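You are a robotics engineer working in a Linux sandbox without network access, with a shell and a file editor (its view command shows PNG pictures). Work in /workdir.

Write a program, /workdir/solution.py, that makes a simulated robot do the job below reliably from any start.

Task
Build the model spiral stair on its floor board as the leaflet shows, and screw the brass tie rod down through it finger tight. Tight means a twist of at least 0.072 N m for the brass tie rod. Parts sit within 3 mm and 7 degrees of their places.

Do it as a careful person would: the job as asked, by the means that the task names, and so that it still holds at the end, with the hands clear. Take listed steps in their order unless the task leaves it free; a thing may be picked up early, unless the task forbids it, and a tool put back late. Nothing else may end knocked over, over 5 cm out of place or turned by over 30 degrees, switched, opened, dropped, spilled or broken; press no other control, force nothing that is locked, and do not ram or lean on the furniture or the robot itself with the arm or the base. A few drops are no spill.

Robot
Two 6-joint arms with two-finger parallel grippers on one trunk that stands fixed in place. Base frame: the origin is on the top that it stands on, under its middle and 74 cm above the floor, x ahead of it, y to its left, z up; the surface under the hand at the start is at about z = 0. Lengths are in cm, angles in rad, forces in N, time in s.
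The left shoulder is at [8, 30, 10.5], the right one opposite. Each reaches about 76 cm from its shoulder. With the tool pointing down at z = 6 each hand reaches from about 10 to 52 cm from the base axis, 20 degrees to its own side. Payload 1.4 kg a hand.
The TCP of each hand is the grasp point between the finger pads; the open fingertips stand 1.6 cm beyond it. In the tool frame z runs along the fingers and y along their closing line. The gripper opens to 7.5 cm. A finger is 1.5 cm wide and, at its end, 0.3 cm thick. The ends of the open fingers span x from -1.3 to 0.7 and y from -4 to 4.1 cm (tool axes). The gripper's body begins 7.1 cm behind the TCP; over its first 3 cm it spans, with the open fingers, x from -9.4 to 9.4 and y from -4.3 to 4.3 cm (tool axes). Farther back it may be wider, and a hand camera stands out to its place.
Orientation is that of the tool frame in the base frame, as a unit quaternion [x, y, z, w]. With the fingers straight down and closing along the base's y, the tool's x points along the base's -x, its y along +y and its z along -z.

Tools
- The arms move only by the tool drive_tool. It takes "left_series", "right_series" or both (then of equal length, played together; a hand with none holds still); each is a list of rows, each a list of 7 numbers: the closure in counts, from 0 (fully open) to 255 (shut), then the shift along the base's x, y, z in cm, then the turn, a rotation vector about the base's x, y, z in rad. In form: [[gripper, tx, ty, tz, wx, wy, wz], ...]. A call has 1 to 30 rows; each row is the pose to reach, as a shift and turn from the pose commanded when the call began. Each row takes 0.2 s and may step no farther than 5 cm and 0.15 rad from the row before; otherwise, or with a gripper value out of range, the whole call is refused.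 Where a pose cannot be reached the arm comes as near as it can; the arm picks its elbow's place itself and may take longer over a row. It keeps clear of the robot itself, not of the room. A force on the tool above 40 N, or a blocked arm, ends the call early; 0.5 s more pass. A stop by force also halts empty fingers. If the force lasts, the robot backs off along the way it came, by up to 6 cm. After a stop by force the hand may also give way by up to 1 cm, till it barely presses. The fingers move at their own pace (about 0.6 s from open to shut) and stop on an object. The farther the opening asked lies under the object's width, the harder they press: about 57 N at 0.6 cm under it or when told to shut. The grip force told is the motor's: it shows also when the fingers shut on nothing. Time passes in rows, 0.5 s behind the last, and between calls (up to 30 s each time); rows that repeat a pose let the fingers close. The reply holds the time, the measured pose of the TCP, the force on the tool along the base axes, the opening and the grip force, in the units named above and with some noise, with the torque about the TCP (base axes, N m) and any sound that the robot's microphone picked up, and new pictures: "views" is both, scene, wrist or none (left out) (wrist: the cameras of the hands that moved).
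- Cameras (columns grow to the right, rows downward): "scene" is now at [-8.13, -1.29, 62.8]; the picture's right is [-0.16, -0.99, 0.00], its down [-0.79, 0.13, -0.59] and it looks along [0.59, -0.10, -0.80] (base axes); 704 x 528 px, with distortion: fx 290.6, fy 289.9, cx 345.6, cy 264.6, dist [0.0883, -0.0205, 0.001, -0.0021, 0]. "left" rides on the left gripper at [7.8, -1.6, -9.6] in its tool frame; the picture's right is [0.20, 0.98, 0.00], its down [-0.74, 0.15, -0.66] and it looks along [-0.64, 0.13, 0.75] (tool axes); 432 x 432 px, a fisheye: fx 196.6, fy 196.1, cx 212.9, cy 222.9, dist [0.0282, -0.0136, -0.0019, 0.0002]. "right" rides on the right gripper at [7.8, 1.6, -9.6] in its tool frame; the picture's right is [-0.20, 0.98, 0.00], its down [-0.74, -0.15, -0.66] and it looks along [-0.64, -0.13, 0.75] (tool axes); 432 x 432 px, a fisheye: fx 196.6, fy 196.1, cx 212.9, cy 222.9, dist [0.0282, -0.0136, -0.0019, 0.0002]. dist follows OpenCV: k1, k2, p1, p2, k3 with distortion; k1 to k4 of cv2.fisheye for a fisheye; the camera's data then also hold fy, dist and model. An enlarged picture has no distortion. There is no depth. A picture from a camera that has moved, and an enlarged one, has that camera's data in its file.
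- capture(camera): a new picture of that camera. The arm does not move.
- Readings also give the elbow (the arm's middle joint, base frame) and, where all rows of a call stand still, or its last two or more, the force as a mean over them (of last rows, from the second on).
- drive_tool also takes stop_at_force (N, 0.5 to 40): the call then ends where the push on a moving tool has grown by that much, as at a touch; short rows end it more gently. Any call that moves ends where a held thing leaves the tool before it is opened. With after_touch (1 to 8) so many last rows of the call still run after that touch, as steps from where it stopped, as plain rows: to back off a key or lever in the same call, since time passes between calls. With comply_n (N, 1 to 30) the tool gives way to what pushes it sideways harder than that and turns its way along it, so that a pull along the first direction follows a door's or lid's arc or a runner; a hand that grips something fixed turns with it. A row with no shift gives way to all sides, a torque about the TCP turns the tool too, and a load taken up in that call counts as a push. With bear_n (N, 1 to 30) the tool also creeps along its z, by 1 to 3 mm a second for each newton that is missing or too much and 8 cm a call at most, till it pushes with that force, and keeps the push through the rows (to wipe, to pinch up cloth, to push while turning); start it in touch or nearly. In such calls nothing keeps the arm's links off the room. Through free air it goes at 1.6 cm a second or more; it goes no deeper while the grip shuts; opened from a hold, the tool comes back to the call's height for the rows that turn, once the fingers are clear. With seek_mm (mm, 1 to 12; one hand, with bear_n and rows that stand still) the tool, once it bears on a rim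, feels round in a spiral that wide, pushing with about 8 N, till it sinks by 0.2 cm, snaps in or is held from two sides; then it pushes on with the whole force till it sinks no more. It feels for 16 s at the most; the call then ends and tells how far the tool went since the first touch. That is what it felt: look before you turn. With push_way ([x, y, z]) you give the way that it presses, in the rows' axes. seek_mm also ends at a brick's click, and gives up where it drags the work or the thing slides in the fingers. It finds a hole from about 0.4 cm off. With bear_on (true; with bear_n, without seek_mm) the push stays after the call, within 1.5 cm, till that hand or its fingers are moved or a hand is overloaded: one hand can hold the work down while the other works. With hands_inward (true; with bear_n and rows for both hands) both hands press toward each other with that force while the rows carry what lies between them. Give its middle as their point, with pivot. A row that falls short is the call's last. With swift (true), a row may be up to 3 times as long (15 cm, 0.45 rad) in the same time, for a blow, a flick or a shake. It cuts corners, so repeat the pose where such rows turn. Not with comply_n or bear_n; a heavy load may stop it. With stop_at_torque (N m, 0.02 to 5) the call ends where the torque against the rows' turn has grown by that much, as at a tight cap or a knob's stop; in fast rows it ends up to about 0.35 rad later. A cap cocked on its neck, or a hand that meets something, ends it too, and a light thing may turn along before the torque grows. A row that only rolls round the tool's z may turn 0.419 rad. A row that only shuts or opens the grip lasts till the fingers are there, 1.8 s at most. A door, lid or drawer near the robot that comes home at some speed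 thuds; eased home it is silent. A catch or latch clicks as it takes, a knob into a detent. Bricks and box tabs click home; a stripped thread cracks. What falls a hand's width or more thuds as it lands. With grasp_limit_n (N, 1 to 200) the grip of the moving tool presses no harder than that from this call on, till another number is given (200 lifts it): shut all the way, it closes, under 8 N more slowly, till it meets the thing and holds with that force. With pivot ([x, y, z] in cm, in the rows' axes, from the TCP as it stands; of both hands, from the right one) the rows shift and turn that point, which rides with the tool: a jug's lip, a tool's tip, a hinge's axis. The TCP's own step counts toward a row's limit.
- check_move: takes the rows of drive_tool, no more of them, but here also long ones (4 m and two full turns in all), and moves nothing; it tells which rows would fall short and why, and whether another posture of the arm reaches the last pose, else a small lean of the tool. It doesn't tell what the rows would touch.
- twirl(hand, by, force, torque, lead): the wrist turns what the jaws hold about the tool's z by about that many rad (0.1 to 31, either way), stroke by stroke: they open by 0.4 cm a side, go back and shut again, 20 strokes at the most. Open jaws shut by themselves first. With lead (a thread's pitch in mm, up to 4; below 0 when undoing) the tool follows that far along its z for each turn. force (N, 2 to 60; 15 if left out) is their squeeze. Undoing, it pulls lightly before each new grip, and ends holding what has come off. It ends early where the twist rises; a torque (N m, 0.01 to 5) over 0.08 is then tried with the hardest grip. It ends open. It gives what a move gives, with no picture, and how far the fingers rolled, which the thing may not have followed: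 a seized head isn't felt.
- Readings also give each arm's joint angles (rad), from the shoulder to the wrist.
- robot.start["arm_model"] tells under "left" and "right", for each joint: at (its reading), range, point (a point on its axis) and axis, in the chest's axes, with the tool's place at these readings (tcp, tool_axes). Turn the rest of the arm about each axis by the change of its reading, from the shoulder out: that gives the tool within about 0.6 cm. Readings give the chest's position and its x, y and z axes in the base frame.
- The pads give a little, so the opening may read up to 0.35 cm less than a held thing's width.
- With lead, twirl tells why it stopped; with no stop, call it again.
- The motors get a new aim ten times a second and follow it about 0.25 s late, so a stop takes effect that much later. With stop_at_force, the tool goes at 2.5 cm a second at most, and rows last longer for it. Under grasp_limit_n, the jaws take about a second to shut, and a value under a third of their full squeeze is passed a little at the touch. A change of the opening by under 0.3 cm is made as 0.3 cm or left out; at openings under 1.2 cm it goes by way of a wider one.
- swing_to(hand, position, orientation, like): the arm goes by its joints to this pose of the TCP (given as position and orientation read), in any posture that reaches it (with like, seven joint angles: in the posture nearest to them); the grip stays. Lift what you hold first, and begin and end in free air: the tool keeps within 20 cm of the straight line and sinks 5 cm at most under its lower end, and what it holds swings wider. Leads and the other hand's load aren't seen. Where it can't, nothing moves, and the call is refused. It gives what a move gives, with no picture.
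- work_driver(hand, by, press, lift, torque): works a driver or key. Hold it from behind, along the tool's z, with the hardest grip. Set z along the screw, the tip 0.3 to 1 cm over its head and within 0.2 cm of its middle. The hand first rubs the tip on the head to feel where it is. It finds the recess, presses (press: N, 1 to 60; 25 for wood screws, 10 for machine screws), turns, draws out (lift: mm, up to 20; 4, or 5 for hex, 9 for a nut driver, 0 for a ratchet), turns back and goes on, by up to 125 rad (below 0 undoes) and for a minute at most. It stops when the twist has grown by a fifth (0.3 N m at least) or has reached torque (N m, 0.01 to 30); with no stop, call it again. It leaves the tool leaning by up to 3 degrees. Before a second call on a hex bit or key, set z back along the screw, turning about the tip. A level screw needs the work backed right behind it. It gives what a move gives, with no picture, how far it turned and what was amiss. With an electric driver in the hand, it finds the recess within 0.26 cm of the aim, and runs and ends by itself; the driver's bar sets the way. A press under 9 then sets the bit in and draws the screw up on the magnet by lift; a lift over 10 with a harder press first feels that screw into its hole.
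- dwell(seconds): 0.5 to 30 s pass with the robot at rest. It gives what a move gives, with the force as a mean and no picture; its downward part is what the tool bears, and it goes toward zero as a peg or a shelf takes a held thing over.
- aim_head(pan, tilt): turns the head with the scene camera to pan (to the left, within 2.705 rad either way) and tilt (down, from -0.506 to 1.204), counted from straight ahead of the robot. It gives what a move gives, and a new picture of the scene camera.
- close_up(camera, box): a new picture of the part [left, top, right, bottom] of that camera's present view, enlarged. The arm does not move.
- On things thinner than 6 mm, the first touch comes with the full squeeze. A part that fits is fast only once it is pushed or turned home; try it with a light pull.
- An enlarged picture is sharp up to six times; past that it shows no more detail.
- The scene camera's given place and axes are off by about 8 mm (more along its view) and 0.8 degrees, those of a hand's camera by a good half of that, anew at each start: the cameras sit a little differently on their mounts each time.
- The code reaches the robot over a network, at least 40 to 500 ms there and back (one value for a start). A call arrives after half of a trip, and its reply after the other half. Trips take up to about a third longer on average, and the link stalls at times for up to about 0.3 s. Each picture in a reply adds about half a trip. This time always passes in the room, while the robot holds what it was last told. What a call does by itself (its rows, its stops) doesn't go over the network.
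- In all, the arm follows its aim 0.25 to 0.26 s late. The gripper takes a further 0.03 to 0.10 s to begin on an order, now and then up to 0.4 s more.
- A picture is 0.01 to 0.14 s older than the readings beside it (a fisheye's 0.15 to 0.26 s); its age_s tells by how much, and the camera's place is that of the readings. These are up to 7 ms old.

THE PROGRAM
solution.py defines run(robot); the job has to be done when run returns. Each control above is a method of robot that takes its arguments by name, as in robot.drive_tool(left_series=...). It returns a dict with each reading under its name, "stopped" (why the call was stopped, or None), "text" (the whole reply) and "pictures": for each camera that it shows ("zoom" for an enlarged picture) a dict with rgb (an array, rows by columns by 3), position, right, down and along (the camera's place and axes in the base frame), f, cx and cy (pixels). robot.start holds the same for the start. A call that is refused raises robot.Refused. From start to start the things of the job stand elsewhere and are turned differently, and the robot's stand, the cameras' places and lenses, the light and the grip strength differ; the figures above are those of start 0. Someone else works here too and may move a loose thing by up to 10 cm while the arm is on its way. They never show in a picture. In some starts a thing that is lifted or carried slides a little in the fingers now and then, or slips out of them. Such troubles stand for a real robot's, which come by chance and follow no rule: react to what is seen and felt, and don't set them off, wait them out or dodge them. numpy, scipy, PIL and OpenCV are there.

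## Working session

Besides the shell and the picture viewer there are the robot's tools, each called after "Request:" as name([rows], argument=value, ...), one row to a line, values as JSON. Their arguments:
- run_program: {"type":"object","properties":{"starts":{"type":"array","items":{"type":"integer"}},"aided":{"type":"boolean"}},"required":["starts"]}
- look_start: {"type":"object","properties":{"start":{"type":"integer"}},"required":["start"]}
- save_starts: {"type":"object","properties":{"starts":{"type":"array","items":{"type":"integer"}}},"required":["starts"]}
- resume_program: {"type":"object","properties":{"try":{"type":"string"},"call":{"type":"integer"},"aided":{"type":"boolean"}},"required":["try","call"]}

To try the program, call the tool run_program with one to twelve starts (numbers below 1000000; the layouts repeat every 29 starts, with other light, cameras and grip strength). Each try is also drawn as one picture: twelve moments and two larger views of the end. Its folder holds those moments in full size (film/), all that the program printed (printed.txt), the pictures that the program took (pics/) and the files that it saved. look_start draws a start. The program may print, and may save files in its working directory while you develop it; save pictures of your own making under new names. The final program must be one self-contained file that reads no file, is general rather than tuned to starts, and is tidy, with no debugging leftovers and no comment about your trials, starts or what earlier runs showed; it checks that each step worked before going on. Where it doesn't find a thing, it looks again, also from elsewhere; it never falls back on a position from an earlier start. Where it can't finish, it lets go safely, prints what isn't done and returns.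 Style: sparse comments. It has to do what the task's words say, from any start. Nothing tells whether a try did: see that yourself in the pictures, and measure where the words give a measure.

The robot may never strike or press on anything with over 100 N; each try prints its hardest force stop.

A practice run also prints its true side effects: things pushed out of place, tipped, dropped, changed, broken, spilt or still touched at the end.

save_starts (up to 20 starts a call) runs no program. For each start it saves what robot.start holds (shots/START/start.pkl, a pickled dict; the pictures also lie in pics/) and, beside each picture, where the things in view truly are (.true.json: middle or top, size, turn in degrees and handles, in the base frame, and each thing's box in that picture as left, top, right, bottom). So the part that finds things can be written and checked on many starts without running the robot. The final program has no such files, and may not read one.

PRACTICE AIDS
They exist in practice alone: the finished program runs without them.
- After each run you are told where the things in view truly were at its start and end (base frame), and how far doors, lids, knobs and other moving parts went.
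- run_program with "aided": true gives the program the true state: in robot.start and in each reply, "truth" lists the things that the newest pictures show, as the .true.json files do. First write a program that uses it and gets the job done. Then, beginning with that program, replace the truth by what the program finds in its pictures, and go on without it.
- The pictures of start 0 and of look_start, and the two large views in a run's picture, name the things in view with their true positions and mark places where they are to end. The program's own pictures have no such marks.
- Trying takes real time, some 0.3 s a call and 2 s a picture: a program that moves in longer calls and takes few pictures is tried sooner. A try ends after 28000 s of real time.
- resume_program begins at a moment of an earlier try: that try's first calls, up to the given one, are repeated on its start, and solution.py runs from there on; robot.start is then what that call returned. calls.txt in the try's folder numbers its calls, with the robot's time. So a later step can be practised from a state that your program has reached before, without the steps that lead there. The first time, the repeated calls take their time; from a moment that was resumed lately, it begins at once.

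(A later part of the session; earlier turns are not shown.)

```bash
cd /workdir; ls runs | tail -20; cat runs/041_start105/log.txt | tail -80
```

```text
037_start23
037_start24
037_start25
037_start26
037_start27
037_start28
039_start26
040_start27
041_start100
041_start101
041_start102
041_start103
041_start104
041_start105
041_start106
041_start107
041_start108
041_start109
041_start23
041_start26
[498 684s] SETBACK the tie rod is out of reach plan_rod:2175 < plan_rod:2176 < plan_rod:2176 < take_rod:2220 < advance:2566 < proceed:2595 < work:2618
[498 684s] STATE 0498
[500 684s]    detect floor board 0.849 [29.67 16.59  0.    6.81 -0.01 -0.  ] 0.798 2718
[500 684s] floor board [29.67 16.59  0.    6.81 -0.01 -0.  ] 1.647
[501 684s] stack level 9 [ 0.01  0.01  0.    0.13 -0.12  0.43] 0.978 584
[502 684s]    watch [29.67 16.6  16.6  67.2  -0.2  -0.27] 0.942 1021
[502 684s] rod in column [-0.   -0.    2.87  0.    0.   -0.  ] 0.185 5
[508 684s]    lying rod 0.22 [ 17.12 -38.93   0.15] [-0.62  0.78  0.04]
[508 684s]    lying rod 0.243 [36.35 27.32  0.15] [-0.98 -0.21  0.04]
[508 684s]    lying rod 0.739 [32.83 59.91  0.15] [-0.56 -0.83  0.04]
[509 684s]    lying rod fit [32.51 59.9   1.43] [-0.54 -0.84  0.02] 0.485 117
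[509 684s]    lying rod -0.057 [19.05 -3.4   0.15] [0.85 0.53 0.04]
[509 684s]    lying rod 0.277 [45.37 28.06  0.15] [ 0.85 -0.53  0.04]
[509 684s]    lying rod 1.0 [29.29 54.72  0.15] [0.54 0.84 0.04]
[510 684s]    lying rod fit [28.65 53.78  0.41] [0.54 0.84 0.08] 0.734 161
[510 684s] parts []
[510 684s] rod plan inf left tilt 0.6 yaw 0.0
[510 684s] rod plan inf left tilt 0.6 yaw 0.0
[510 684s] rod plan inf left tilt 0.6 yaw 0.0
[510 684s] SETBACK the tie rod is out of reach plan_rod:2175 < plan_rod:2176 < plan_rod:2176 < take_rod:2220 < advance:2566 < proceed:2595 < work:2618
[510 684s] STATE 0510
[512 684s]    detect floor board 0.848 [29.67 16.59 -0.    6.81  0.    0.  ] 0.797 2718
[512 684s] floor board [29.67 16.59 -0.    6.81  0.    0.  ] 1.645
[513 684s] stack level 9 [ 0.01  0.01  0.    0.14 -0.11  0.43] 0.98 583
[514 684s]    watch [29.67 16.6  16.6  67.2  -0.21 -0.27] 0.939 1018
[514 684s] rod in column [ 0.   -0.    2.87  0.    0.   -0.  ] 0.185 5
[520 684s]    lying rod 0.22 [ 17.12 -38.93   0.15] [-0.62  0.78  0.04]
[520 684s]    lying rod 0.243 [36.35 27.32  0.15] [-0.98 -0.21  0.04]
[520 684s]    lying rod 0.741 [32.83 59.91  0.15] [-0.56 -0.83  0.04]
[521 684s]    lying rod fit [32.48 59.85  1.43] [-0.54 -0.84  0.02] 0.497 120
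[521 684s]    lying rod -0.057 [19.05 -3.4   0.15] [0.85 0.53 0.04]
[521 684s]    lying rod 0.292 [45.37 28.06  0.15] [ 0.85 -0.53  0.04]
[521 684s]    lying rod 1.0 [29.29 54.72  0.15] [0.54 0.84 0.04]
[522 684s]    lying rod fit [28.67 53.8   0.42] [0.54 0.84 0.08] 0.735 161
[522 684s] parts []
[522 684s] rod plan inf left tilt 0.6 yaw 0.0
[522 684s] rod plan inf left tilt 0.6 yaw 0.0
[522 684s] rod plan inf left tilt 0.6 yaw 0.0
[522 684s] SETBACK the tie rod is out of reach plan_rod:2175 < plan_rod:2176 < plan_rod:2176 < take_rod:2220 < advance:2566 < proceed:2595 < work:2618
[522 684s] STATE 0522
[522 684s] Traceback (most recent call last):
  File "solution.py", line 2618, in work
    self.proceed()
    ~~~~~~~~~~~~^^
  File "solution.py", line 2595, in proceed
    self.advance()
    ~~~~~~~~~~~~^^
  File "solution.py", line 2566, in advance
    self.take_rod()
    ~~~~~~~~~~~~~^^
  File "solution.py", line 2220, in take_rod
    arm, grasp = self.plan_rod()
                 ~~~~~~~~~~~~~^^
  File "solution.py", line 2176, in plan_rod
    return self.plan_rod(leeway + 0.4) if np.isinf(cost) else (arm, grasp)
           ~~~~~~~~~~~~~^^^^^^^^^^^^^^
  File "solution.py", line 2176, in plan_rod
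    return self.plan_rod(leeway + 0.4) if np.isinf(cost) else (arm, grasp)
           ~~~~~~~~~~~~~^^^^^^^^^^^^^^
  File "solution.py", line 2175, in plan_rod
    raise Halted('the tie rod is out of reach')
<run_path>.Halted: the tie rod is out of reach

During handling of the above exception, another exception occurred:

Traceback (most recent call last):
  File "solution.py", line 2731, in guarded
    action(b)
    ~~~~~~^^^
  File "solution.py", line 2741, in action
    print(b.work()); b.withdraw()
          ~~~~~~^^
  File "solution.py", line 2622, in work
    DBG.setback(self, trouble)  #D
    ~~~~~~~~~~~^^^^^^^^^^^^^^^
  File "solution.py", line 2697, in setback
    if len(self.setbacks) >= self.patience: raise KeyboardInterrupt
                                            ^^^^^^^^^^^^^^^^^^^^^^^
KeyboardInterrupt
```

```bash
cd /workdir; wc src/*.py | grep -v x_; cat src/f_4rod.py
```

```text
   111    371   2587 src/a_geom.py
   262   1790  13111 src/b_vis.py
   119    710   5290 src/c_models.py
   171   1470  10617 src/c_search.py
   353   2126  18157 src/d_arm.py
   216   1594  12172 src/e_plan.py
   410   2795  22345 src/f_1world.py
   152    860   8073 src/f_2moves.py
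   332   2092  17683 src/f_3stack.py
   302   2041  16683 src/f_4rod.py
   122    738   6054 src/f_5screw.py
    96    311   3387 src/f_6job.py
    91    631   5614 src/z_dbg.py
  3269  20354 169648 total
# ---------------------------------------------------------------- the tie rod

YAWS = np.radians(np.arange(-180, 180, 10))
KNOB_BOX = block([-1.2, 1.2], [-1.2, 1.2], [ROD_SHAFT - 1.2, ROD_SHAFT + 2.4])
MOUTH_BOX = block([-1, 1], [-1, 1], [TOP, TOP + 1.5])


def knob_grasp(yaw, tilt):
    """The tool's pose in the rod's frame with the knob between the finger pads; steep fingers take it by their edge."""
    R = tool_axes(yaw, tilt)
    return pose(R, (ROD_SHAFT + 0.8) * UP - R @ [np.interp(tilt, [0.8, 0.9], [0, -0.25]), 0, 0.8])


class Threader(Stacker):
    def round_column(self, arm):
        """The room, but for the rod and the column that it goes into."""
        world = self.world
        room = world.room(arm, world.things(world.rod))
        room.balls = room.balls[np.linalg.norm(room.balls[:, :2] - world.board.T[:2, 3], axis=1) > 1.5]
        return room

    def threading(self, arm, grasps, leeway):
        """The effort of lowering the rod through the column with the best of these grasps, and its first and last yaw."""
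        world, room = self.world, self.round_column(arm)
        axis = world.board.T[:3, 3]
        cost = np.array([effort(arm, room, [pose(None, axis + h * UP)], grasps, 0, leeway) for h in np.linspace(TOP + 0.6, ROD_REST + 0.3, 9)])
        sightline = axis - world.whole.eye
        in_the_way = np.clip(0.9 - np.abs(wrap(YAWS - math.atan2(sightline[1], sightline[0]))), 0, 1)
        plans = []
        for i, j in itertools.product(np.flatnonzero(np.isfinite(cost[0])), np.flatnonzero(np.isfinite(cost[-1]))):
            way = cost[np.arange(9), np.round(np.interp(np.arange(9), [1, 6], [i, j])).astype(int)]
            plans.append((way.max() + way.mean() + 15 * in_the_way[i] + 3 * in_the_way[j] + 0.1 * abs(i - j), tuple(YAWS[[i, j]])))
        return min(plans, default=(np.inf, None))

    def plan_rod(self, leeway=0.0):
        """The arm and the grasp with which to take the rod."""
        world, plans = self.world, []
        foot, lying = world.rod.T, world.rod.fallen
        for arm, tilt in itertools.product(self.arms, (0.6, 0.65, 0.7, 0.75, 0.8, 0.9, 1.0, 1.1, 1.2)):
            grasps = np.array([knob_grasp(yaw, tilt) for yaw in YAWS])
            takes = knob_grasp(0, tilt)[None] if lying else grasps
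            room = world.room(arm, world.things(world.rod))
            take = np.maximum(effort(arm, room, [raised(foot, h) for h in (0, 3, 7)], takes, 0, leeway * lying),
                              effort(arm, room, [foot], takes @ pose(None, -5 * UP), 0, leeway * lying))
            plans.append((take.min() + self.threading(arm, grasps, leeway)[0] + 10 * abs(tilt - 0.9), arm, takes[take.argmin()]))
        cost, arm, grasp = min(plans, key=lambda p: p[0])
        DBG.say('rod plan', cost, arm.side, 'tilt', math.acos(-grasp[2, 2]), 'yaw', np.degrees(math.atan2(grasp[1, 2], grasp[0, 2])))  #D
        if np.isinf(cost) and leeway > 0.5:
            raise Halted('the tie rod is out of reach')
        return self.plan_rod(leeway + 0.4) if np.isinf(cost) else (arm, grasp)

    def rod_views(self, arm, L):
        return [arm.look(), arm.look(apply(L, KNOB_BOX))]

    def sight_standing(self, arm):
        """The pose of the rod in its stand; None if that has been moved."""
        world = self.world
        view, tool = arm.look(), arm.tool
        rack = self.seek(arm, view, [arm.body()], RACK, world.stand.T)
        moved = np.linalg.norm(between(tool @ rack, world.stand.T)[:2]) > 2.5
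        world.put_rack(tool @ rack if moved else pose(rz(heading(tool @ rack)), world.stand.T[:3, 3]))
        DBG.say('rack', between(tool @ rack, world.stand.T) * U)  #D
        DBG.draw('rack', [view], [(RACK.solids, rack)], [arm.body()])  #D
        arm.anchor(rack, world.stand.T)
        if moved:
            return None
        L = inv(arm.tool) @ world.rod.T
        others = [arm.body(), (STAND.solids, rack)]
        views = self.rod_views(arm, L)
        L, share, _ = fit_rod(L, views, others, 0.6)
        DBG.say('rod', between(arm.tool @ L, world.rod.T) * U, share)  #D
        DBG.draw('rod', views, [(ROD.solids, L)], others)  #D
        if share < 0.4:
            raise Halted('the tie rod is not to be seen in its stand')
        return pose(onto(UP, (arm.tool @ L)[:3, 2]), (arm.tool @ L)[:3, 3])

    def sight_lying(self, arm):
        """The pose of the rod on the table, a little high so that the fingertips stay off that."""
        view, hiding, known = arm.look().moved(arm.tool), [(arm.body()[0], arm.tool)], self.world.rod.T
        middle = (known @ inv(ROD_LYING))[:2, 3]
        T = search(ROD.pattern, view, evidence(view, hiding), middle - 3, middle + 3, ROD_LYING, turns=180, most=1)[0][1]
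        T = fit_rod(T, [view], hiding, 0.75)[0]
        views = [view, arm.closer(apply(T, KNOB_BOX), 1.5)]
        T, share, _ = fit_rod(T, views, hiding, 0.3)
        DBG.say('lying', between(T, known) * U, share, apply(T, ROD_SHAFT * UP))  #D
        DBG.draw('lying', views, [(ROD.solids, T)], hiding)  #D
        if share < 0.6:
            arm.barred.append(arm.joints)
            raise Halted('the tie rod is not to be seen on the table')
        return raised(T @ pose(rz(math.atan2(-T[2, 1], -T[2, 0]))), 0.15)

    def take_rod(self):
        world = self.world
        arm, grasp = self.plan_rod()
        self.acquaint(arm)
        self.move(arm, world.rod.T @ grasp @ pose(None, -5 * UP))
        rod = self.sight_lying(arm) if world.rod.fallen else self.sight_standing(arm)
        if rod is None:
            return
        arm.line(rod @ grasp, 1.2)
        arm.settle(rod @ grasp, near=(0.07, 0.07, 0.08), angle=0.02)
        L = inv(arm.tool) @ rod
        arm.grip(0, 20)
        DBG.say('gripped rod', arm.gap, arm.read('gripper_force'))  #D
        if not 1.1 < arm.gap < 1.9:
            raise Halted('the grasp missed the knob')
        world.held, world.rod, world.rod_drawn = Hold(arm, world.rod, L), None, True
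        arm.line(raised(arm.tool, 7), 0.8)

    def lay_rod(self):
        """Lays the held rod on a bare place, tip first and with the knob as low as the hand can bring it."""
        world, hold = self.world, self.world.held
        arm, leans = hold.arm, np.array([1.5, 1.4, 1.25, 1.1])
        L = hold.L @ pose(rz(math.atan2(hold.L[2, 1], hold.L[2, 0])))
        grasps = np.array([pose(about(1, lean), ROD_LYING[:3, 3] + 0.3 * UP) @ inv(L) for lean in leans])
        room, foot = world.room(arm, world.things()), block(np.linspace(-11, 11, 12), [-3, 0, 3], [0])
        plans = [(cost, T @ grasp) for T in itertools.islice(self.bare_places(foot, world.things()), 200)
                 for cost, grasp in zip(effort(arm, room, [T, raised(T, 8)], grasps) - 20 * leans, grasps)]
        cost, goal = min(plans, key=lambda p: p[0])
        DBG.say('lay rod', cost, len(plans), (goal @ L)[:3, 3], (goal @ L)[:3, 2])  #D
        if np.isinf(cost):
            raise Halted('there is no place for the tie rod')
        self.move(arm, raised(goal, 8), goal)
        arm.line(goal, 0.8)
        arm.grip(OPEN)
        world.held = None
        arm.line(raised(goal, 8))
        self.survey()

    def rod_in_hand(self):
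        """The held rod's pose in the tool's frame, with its heading that of the hand."""
        hold = self.world.held
        arm = hold.arm
        views = self.rod_views(arm, hold.L) + [arm.look(apply(hold.L, block([-1, 1], [-1, 1], [-1, 1.5])))]
        L, share, _ = fit_rod(hold.L, views, [arm.body()], 0.6)
        DBG.say('rod held', between(hold.L, L) * U, share, arm.gap)  #D
        DBG.draw('rodheld', views, [(ROD.solids, L)], [arm.body()])  #D
        DBG.keep('rodheld', views, L=L, gap=arm.gap)  #D
        if share < 0.55 or hold.lost:
            raise Halted('the tie rod is not in the fingers as it should be')
        hold.L = L @ pose(rz(math.atan2(L[2, 1], L[2, 0])))
        return hold.L

    def mouth(self, B, views, others, reach=0.15):
        """The top of the loose column, with the board's axes, near the board's pose B."""
        stair, n = self.world.stair_model(), len(LANDING.solids)
        rest = stair[:-n] + stair[2 - n:], B
        top = fit(LANDING.solids[:2], B @ self.world.stack[-1], views, others + [rest], reach, sigma=[reach / 3] * 3 + [1e-4] * 3)[0]
        return pose(B[:3, :3], apply(top, RISE * UP))

    def sight_rod(self, arm, L, reach=0.5, correct=True):
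        """The held rod and the column's mouth, both in the tool's frame."""
        world = self.world
        stair, B = world.stair_model(), inv(arm.tool) @ world.board.T
        views = self.rod_views(arm, L)
        B = fit(stair, B, views[:1], [arm.body(), (ROD.solids, L)], reach)[0]
        views.append(arm.look(apply(B, MOUTH_BOX), 1.0))
        L, held, _ = fit_rod(L, views, [arm.body(), (stair, B)], 0.3)
        others = [arm.body(), (ROD.solids, L)]
        B, share, _ = fit(stair, B, views, others, 0.25)
        M = self.mouth(B, views, others)
        DBG.say('sight rod', show(inv(M) @ L), 'mouth', (inv(B) @ M)[:3, 3], 'knob', apply(L, [0, 0, ROD_SHAFT + 0.55]), held, share, 'innov', between(arm.tool @ M, raised(world.board.T, TOP)) * U, 'F', arm.read('contact_force'))  #D
        DBG.draw('sightrod', views, [(ROD.solids, L), (stair, B)], [arm.body()])  #D
        DBG.keep('sightrod', views, L=L, B=B, M=M, gap=arm.gap)  #D
        if min(held, share) < 0.5 or world.held.lost:
            raise Halted('the tie rod or the column is not to be seen')
        if correct:
            arm.anchor(B, world.board.T)
        return L, M

    def second_sight(self, arm, L, M, top):
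        """The held rod, turned about its knob to where both cameras agree that the tip is; None if they don't."""
        rod, seen = inv(M) @ L, self.world.watch(top)
        if seen is None:
            return None
        view, top = seen
        B, hiding = top @ inv(self.world.stack[-1]), self.world.arm_bodies()[:-1]
        N = self.mouth(B, [view], hiding + [(ROD.solids, raised(B, TOP) @ rod)])
        tip, eye = rod[:3, 3], apply(inv(N), view.eye)
        others, fits = hiding + [(self.world.stair_model(), B)], []
        for aside in np.outer([0, -0.3, 0.3, -0.6, 0.6], unit(np.cross(UP, eye))):
            fits.append(fit_rod(N @ pose(None, aside) @ rod, [view], others, 0.5, sigma=(1, 1, 1, 0.02, 0.02, 0.02)))
            if fits[-1][1] > 0.85:
                break
        far, share, _ = max(fits, key=lambda f: f[2])
        other = (inv(N) @ far)[:3, 3]
        ray, across = unit(other - eye), unit(np.cross(UP, apply(inv(M), arm.camera.eye)))
        hidden = np.isfinite(cast(hiding, view.eye, unit(N[:3, 3] - view.eye)[None])[0][0])
        DBG.say('   second sight', other, share, hidden, len(fits))  #D
        DBG.draw('far', [view], [(ROD.solids, far)], hiding)  #D
        DBG.keep('far', [view], T=far, N=N, guess=N @ rod)  #D
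        if share < 0.6 or hidden or np.linalg.norm(np.cross(ray, other - tip)) > 1.0:
            return None
        hand = np.outer(across, across) / 0.05 ** 2 + np.diag(1 / np.square([0.5, 0.5, 0.12]))
        scene = (np.eye(3) - np.outer(ray, ray)) / 0.04 ** 2
        tip = np.linalg.solve(hand + scene, hand @ tip + scene @ other)
        return M @ pose(onto(rod[:3, 2], apply(rod, ROD_SHAFT * UP) - tip) @ rod[:3, :3], tip)

    def enter(self, yaw, top):
        """Pecks at the column's mouth till the tip is in it."""
        hold = self.world.held
        arm = hold.arm
        for attempt in range(8):
            aside = self.rng.normal(size=3) * [1, 1, 0] * 0.04 * max(attempt - 1, 0)
            for _ in range(7):
                near, M = self.sight_rod(arm, hold.L)
                both = self.second_sight(arm, near, M, top)
                hold.L = L = near if both is None else both
                mouth, drift = (arm.tool @ M)[:3, 3] + aside, arm.dip(L)[1][:3]
                tip = (arm.tool @ L)[:3, 3] - mouth
                miss = np.linalg.norm(tip + tip[2] * drift)
                DBG.say('   tip', tip, 'miss', miss)  #D
                if miss < 0.1 and tip[2] < 0.7:
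                    break
                if tip[2] < 0.15:
                    arm.lower(L, tip[2] - 0.5)
                goal = pose(rz(yaw), mouth - (0.4 if miss < 0.4 else 0.9) * drift)
                arm.settle(goal, L, (0.05, 0.05, 0.13), (0.03, 0.03, 0.2), 4)
            else:
                continue
            for _ in range(3):
                left = (arm.tool @ L)[2, 3] - mouth[2] + 0.6
                if left > 0.15:
                    arm.lower(L, min(left, 0.5))
            now, M = self.sight_rod(arm, L, correct=False)
            depth = -(inv(M) @ now)[2, 3]
            if depth > 0.3:
                return
            arm.lower(L, -0.5 - max(depth, 0))
        raise Halted('the tie rod will not go into the column')

    def thread(self, yaws, rest):
        """Lowers the rod through the loose column, steering so that its top stays where it stood."""
        world, top, steer, stalls = self.world, rest, np.zeros(6), 0
        hold, arm = world.held, world.held.arm
        mouth, to_mouth = raised(pose(None, world.board.T[:3, 3]), TOP), pose(None, RISE * UP)
        aim = (arm.tool @ hold.L)[2, 3]
        for _ in range(25):
            L, along = hold.L, pose(None, (TOP - aim) * UP)
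            goal = nudge(mouth, steer) @ pose(rz(np.interp(aim, [ROD_REST + 4.2, TOP - 0.6], yaws[::-1])))
            arm.line(goal @ inv(L @ along), 0.6)
            arm.settle(goal, L @ along, (0.13, 0.13, 0.5), (0.02, 0.02, 0.2), 3)
            views = self.rod_views(arm, L)
            now, share, _ = fit_rod(L, views, [arm.body(), (world.stair_model(), inv(arm.tool) @ world.board.T)], 0.3)
            slip = apply(inv(L) @ now, ROD_SHAFT * UP) - ROD_SHAFT * UP
            if share > 0.5 and abs(slip[2]) > 0.15:
                hold.L = L @ pose(None, slip[2] * UP)
            height = (arm.tool @ hold.L)[2, 3]
            seen, lean = world.watch(top, 0.8), np.zeros(6)
            if seen:
                top = seen[1]
                lean = between(rest @ to_mouth, top @ to_mouth) * [1, 1, 0, 1, 1, 0]
            DBG.say('thread', aim, height, 'lean', lean * U, 'steer', steer * U, 'slip', slip, share, 'F', arm.read('contact_force'))  #D
            steer -= lean * ([0.7] * 3 + [0.5 * (height < TOP - 3)] * 3)
            stalls += height > aim + 0.8
            if stalls > 3 or hold.lost:
                break
            if np.linalg.norm(lean[:2]) < 0.35:
                if height < ROD_REST + 0.55:
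                    return
                aim = max(ROD_REST + 0.2, min(aim, height) - (1.5 if height > TOP - 2 else 2.5))
        raise Halted('the tie rod sticks in the column')

    def bed(self):
        """Sets the rod's tip down on the thread, since even a short drop can throw the loose column over."""
        arm, L = self.world.held.arm, self.world.held.L
        for depth in (0.3, 0.3, 0.5, 0.7):
            before = (arm.tool @ L)[2, 3]
            arm.lower(L, depth)
            height = (arm.tool @ L)[2, 3]
            DBG.say('bed', before, height, arm.read('contact_force'))  #D
            if height < ROD_REST - 0.3 or before - height < 0.1 * depth and (depth > 0.3 or height < ROD_REST + 0.1):
                break
        arm.send([arm.joints])

    def insert_rod(self):
        world = self.world
        arm, L = world.held.arm, self.rod_in_hand()
        grasps = np.array([pose(rz(yaw)) @ inv(L) for yaw in YAWS])
        yaws = next(filter(None, (self.threading(arm, grasps, leeway)[1] for leeway in (0, 0.3, 0.6, 1, 1.3))), None)
        DBG.say('threading', yaws and np.degrees(yaws))  #D
        if yaws is None:
            raise Halted('the column is out of reach')
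        top = world.board.T @ world.stack[-1]
        earlier = world.watch(top, 0.8)
        over = [pose(rz(yaws[0]) @ about(1, -lean), world.board.T[:3, 3] + (TOP + 2.1) * UP) @ inv(L) for lean in (0, 0.07, 0.14)]
        self.move(arm, max(over, key=lambda T: min(arm.chain.spare(arm.solve(T)), 0.08)))
        world.held.L = self.sight_rod(arm, self.rod_in_hand(), 1.5)[0]
        seen = world.watch(top, 0.8) or earlier
        if seen is None:
            raise Halted('the column is not where it was')
        save_state(self, 'over')  #D
        self.enter(yaws[0], seen[1])
        try:
            self.thread(yaws, seen[1])
            self.bed()
        finally:
            arm.grip(2.1, 20)
            arm.grip(OPEN)
            world.held, world.rod = None, Thing(ROD, pose(None, world.board.T[:3, 3] + ROD_REST * UP))
        DBG.say('RELEASED', world.watch(seen[1], 0.8) and DBG.true('brass tie rod'), DBG.true('stair landing'))  #D
        self.draw_back(arm)
```

```bash
cd /workdir; grep -n "rod plan" runs/041_start105/log.txt | head -3; awk '/rod plan/{f=1} f' runs/041_start105/log.txt | head -60 | cut -c1-220; ls runs/041_start105; ls runs/041_start105/film
```

```text
475:[408 652s] rod plan 7.19 left tilt 0.9 yaw 10.0
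511:[438 684s] rod plan inf left tilt 0.6 yaw 0.0
512:[438 684s] rod plan inf left tilt 0.6 yaw 0.0
[408 652s] rod plan 7.19 left tilt 0.9 yaw 10.0
[408 652s] route left 2 [[29.0, 17.0, 32.0], [21.0, 48.0, 21.0]]
[411 658s]    detect rod in its stand 0.706 [ 26.46  49.22   0.09 106.84  -0.49  -0.44] 0.68 149
[411 658s]    detect rod in its stand 0.585 [ 22.08  47.98  -0.03 -63.07   0.72  -0.13] 0.445 98
[411 658s]    detect rod in its stand 0.56 [ 25.33  48.89   0.18 -90.46   1.04   0.03] 0.835 193
[411 658s]    detect rod in its stand 0.55 [25.33 48.88  0.18 89.66  1.11  0.05] 0.855 194
[411 658s] rack [ 1.27 -0.65 -1.19  0.51 -2.58  0.  ]
[413 658s] rod [-0.84 -0.52 -1.76 -0.87  3.51 -1.45] 0.942
[414 663s]     settle [-0.02  1.24  5.73  1.23 -0.52  0.03]
[415 664s]       pulse [  0.   -20.25   0.   -13.66   3.9    4.95] got [  1.22 -36.12   0.65  -9.78  11.31   7.37] slack [ 0.   23.19  0.   22.53 19.78 14.33]
[415 664s]     settle [ 1.3   1.59 -2.37 -1.01  0.04 -0.54]
[416 666s]       pulse [ 0.   14.75  0.   -5.12 -4.59  0.  ] got [  2.05  19.83   0.86 -10.98  -4.35  -0.28] slack [ 0.   18.91  0.   24.85 20.81  0.  ]
[416 666s]     settle [-0.98 -0.92  0.89 -0.44 -0.01 -0.26]
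[417 668s]       pulse [-12.63   0.     0.     7.41 -19.66  -6.07] got [-12.43   1.36  -1.53   3.11 -15.22  -2.61] slack [12.98  0.    0.   12.91 20.96 16.39]
[417 668s]     settle [-0.02 -1.37 -0.11 -0.15  0.56 -0.35]
[418 669s]       pulse [ 0.    0.    0.    6.03 -4.58 -4.99] got [ 0.89 -0.54 -0.02  2.42 -5.91 -2.73] slack [ 0.    0.    0.   15.5  22.   18.47]
[418 669s]     settle [-0.61 -0.23 -0.42 -0.07  0.75 -0.  ]
[420 672s] gripped rod 1.48 16.5
[421 675s] STOPPED stopped in row 6 (left hand): the held thing left the tool; the commanded pose is now the measured one
[422 676s] SETBACK stopped in row 6 (left hand): the held thing left the tool; the commanded pose is now the measured one send:873 < follow:909 < line:931 < take_rod:2234 < advance:2566 < proceed:2595 < work:2618
[422 676s] STATE 0422
[424 679s] route left 1 [[23.0, 52.0, 24.0]]
[428 684s]    detect floor board 0.871 [29.68 16.6  -0.23  6.95  0.27  0.38] 0.817 2768
[428 684s] floor board [29.68 16.6  -0.23  6.95  0.27  0.38] 1.687
[429 684s] stack level 9 [ 0.13 -0.03 -0.    0.11 -0.05  0.3 ] 0.983 585
[430 684s]    watch [29.68 16.61 16.59 67.21 -0.03 -0.21] 0.935 1012
[430 684s] rod in column [ 0.   -0.01  2.87  0.    0.   -0.  ] 0.262 7
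[436 684s]    lying rod 0.22 [ 16.94 -39.09   0.15] [-0.62  0.79  0.04]
[436 684s]    lying rod 0.236 [36.29 26.93  0.15] [-0.98 -0.17  0.04]
[436 684s]    lying rod 0.654 [32.83 59.92  0.15] [-0.56 -0.83  0.04]
[437 684s]    lying rod fit [32.63 59.97  1.25] [-0.54 -0.84  0.02] 0.473 108
[437 684s]    lying rod -0.062 [19.23 -3.33  0.15] [0.85 0.52 0.04]
[437 684s]    lying rod 0.252 [59.91 22.94  0.15] [-0.95 -0.31  0.04]
[437 684s]    lying rod 0.818 [28.32 53.39  0.15] [0.56 0.83 0.04]
[438 684s]    lying rod fit [28.27 53.2   0.37] [0.54 0.84 0.1 ] 0.774 161
[438 684s] parts []
[438 684s] rod plan inf left tilt 0.6 yaw 0.0
[438 684s] rod plan inf left tilt 0.6 yaw 0.0
[438 684s] rod plan inf left tilt 0.6 yaw 0.0
[438 684s] SETBACK the tie rod is out of reach plan_rod:2175 < plan_rod:2176 < plan_rod:2176 < take_rod:2220 < advance:2566 < proceed:2595 < work:2618
[438 684s] STATE 0438
[440 684s]    detect floor board 0.86 [29.68 16.6  -0.02  6.86  0.08  0.04] 0.799 2716
[440 684s] floor board [29.68 16.6  -0.02  6.86  0.08  0.04] 1.659
[441 684s] stack level 9 [ 0.07 -0.   -0.    0.13 -0.09  0.38] 0.98 588
[442 684s]    watch [29.68 16.6  16.6  67.21 -0.13 -0.24] 0.936 1012
[442 684s] rod in column [ 0.   -0.    2.87  0.    0.   -0.  ] 0.187 5
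[448 684s]    lying rod 0.22 [ 17.12 -38.93   0.15] [-0.62  0.78  0.04]
[448 684s]    lying rod 0.243 [36.35 27.32  0.15] [-0.98 -0.21  0.04]
[448 684s]    lying rod 0.658 [32.83 59.91  0.15] [-0.56 -0.83  0.04]
[449 684s]    lying rod fit [32.52 59.91  1.34] [-0.54 -0.84  0.01] 0.525 122
[449 684s]    lying rod -0.059 [19.17 -3.35  0.15] [0.85 0.53 0.04]
[449 684s]    lying rod 0.273 [45.37 28.07  0.15] [ 0.85 -0.53  0.04]
[449 684s]    lying rod 0.813 [28.21 53.87  0.15] [0.59 0.81 0.04]
[450 684s]    lying rod fit [28.   52.82  0.67] [0.54 0.84 0.03] 0.791 156
[450 684s] parts []
[450 684s] rod plan inf left tilt 0.6 yaw 0.0
[450 684s] rod plan inf left tilt 0.6 yaw 0.0
[450 684s] rod plan inf left tilt 0.6 yaw 0.0
[450 684s] SETBACK the tie rod is out of reach plan_rod:2175 < plan_rod:2176 < plan_rod:2176 < take_rod:2220 < advance:2566 < proceed:2595 < work:2618
[450 684s] STATE 0450
calls.txt
d0015_find.jpg
d0016_level.jpg
d0017_find.jpg
d0026_stair.jpg
d0029_glance.jpg
d0033_glance.jpg
d0037_glance.jpg
d0041_near.jpg
d0050_held.jpg
d0054_sight.jpg
d0063_sight.jpg
d0066_sight.jpg
d0070_sight.jpg
d0073_sight.jpg
d0078_glance.jpg
d0082_near.jpg
d0088_held.jpg
d0092_sight.jpg
d0097_sight.jpg
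d0100_sight.jpg
d0104_sight.jpg
d0107_sight.jpg
d0111_glance.jpg
d0115_near.jpg
d0125_held.jpg
d0129_sight.jpg
d0135_sight.jpg
d0139_sight.jpg
d0142_sight.jpg
d0146_glance.jpg
d0150_near.jpg
d0158_held.jpg
d0162_sight.jpg
d0168_sight.jpg
d0171_sight.jpg
d0174_sight.jpg
d0178_glance.jpg
d0182_near.jpg
d0190_held.jpg
d0194_sight.jpg
d0200_sight.jpg
d0204_sight.jpg
d0207_sight.jpg
d0212_glance.jpg
d0216_near.jpg
d0223_held.jpg
d0228_sight.jpg
d0235_sight.jpg
d0240_sight.jpg
d0244_sight.jpg
d0247_sight.jpg
d0251_glance.jpg
d0255_near.jpg
d0261_held.jpg
d0265_sight.jpg
d0270_sight.jpg
d0277_sight.jpg
d0281_sight.jpg
d0285_sight.jpg
d0288_sight.jpg
d0292_glance.jpg
d0296_near.jpg
d0307_held.jpg
d0311_sight.jpg
d0320_sight.jpg
d0327_sight.jpg
d0331_sight.jpg
d0335_sight.jpg
d0338_sight.jpg
d0342_glance.jpg
d0346_near.jpg
d0353_held.jpg
d0358_sight.jpg
d0364_sight.jpg
d0367_sight.jpg
d0370_sight.jpg
d0373_sight.jpg
d0377_glance.jpg
d0381_near.jpg
d0389_held.jpg
d0394_sight.jpg
d0401_sight.jpg
d0404_sight.jpg
d0407_sight.jpg
d0411_rack.jpg
d0413_rod.jpg
d0428_find.jpg
d0429_level.jpg
d0430_column.jpg
d0430_watch.jpg
d0437_lying.jpg
d0438_lying.jpg
d0440_find.jpg
d0441_level.jpg
d0442_column.jpg
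d0442_watch.jpg
d0449_lying.jpg
d0450_lying.jpg
d0452_find.jpg
d0453_level.jpg
d0454_column.jpg
d0454_watch.jpg
d0461_lying.jpg
d0462_lying.jpg
d0464_find.jpg
d0465_level.jpg
d0466_column.jpg
d0466_watch.jpg
d0473_lying.jpg
d0474_lying.jpg
d0476_find.jpg
d0477_level.jpg
d0478_column.jpg
d0478_watch.jpg
d0485_lying.jpg
d0486_lying.jpg
d0488_find.jpg
d0489_level.jpg
d0490_column.jpg
d0490_watch.jpg
d0497_lying.jpg
d0498_lying.jpg
d0500_find.jpg
d0501_level.jpg
d0502_column.jpg
d0502_watch.jpg
d0509_lying.jpg
d0510_lying.jpg
d0512_find.jpg
d0513_level.jpg
d0514_column.jpg
d0514_watch.jpg
d0521_lying.jpg
d0522_lying.jpg
data.pkl
film
film.png
log.txt
pics
printed.txt
solution.py
state_0075.pkl
state_0108.pkl
state_0143.pkl
state_0175.pkl
state_0208.pkl
state_0248.pkl
state_0289.pkl
state_0339.pkl
state_0374.pkl
state_0408.pkl
state_0422.pkl
state_0438.pkl
state_0450.pkl
state_0462.pkl
state_0474.pkl
state_0486.pkl
state_0498.pkl
state_0510.pkl
state_0522.pkl
00_0s.png
01_23s.png
02_76s.png
03_113s.png
04_166s.png
05_232s.png
06_359s.png
07_505s.png
08_623s.png
09_693s.png
10_730s.png
11_756s.png
```

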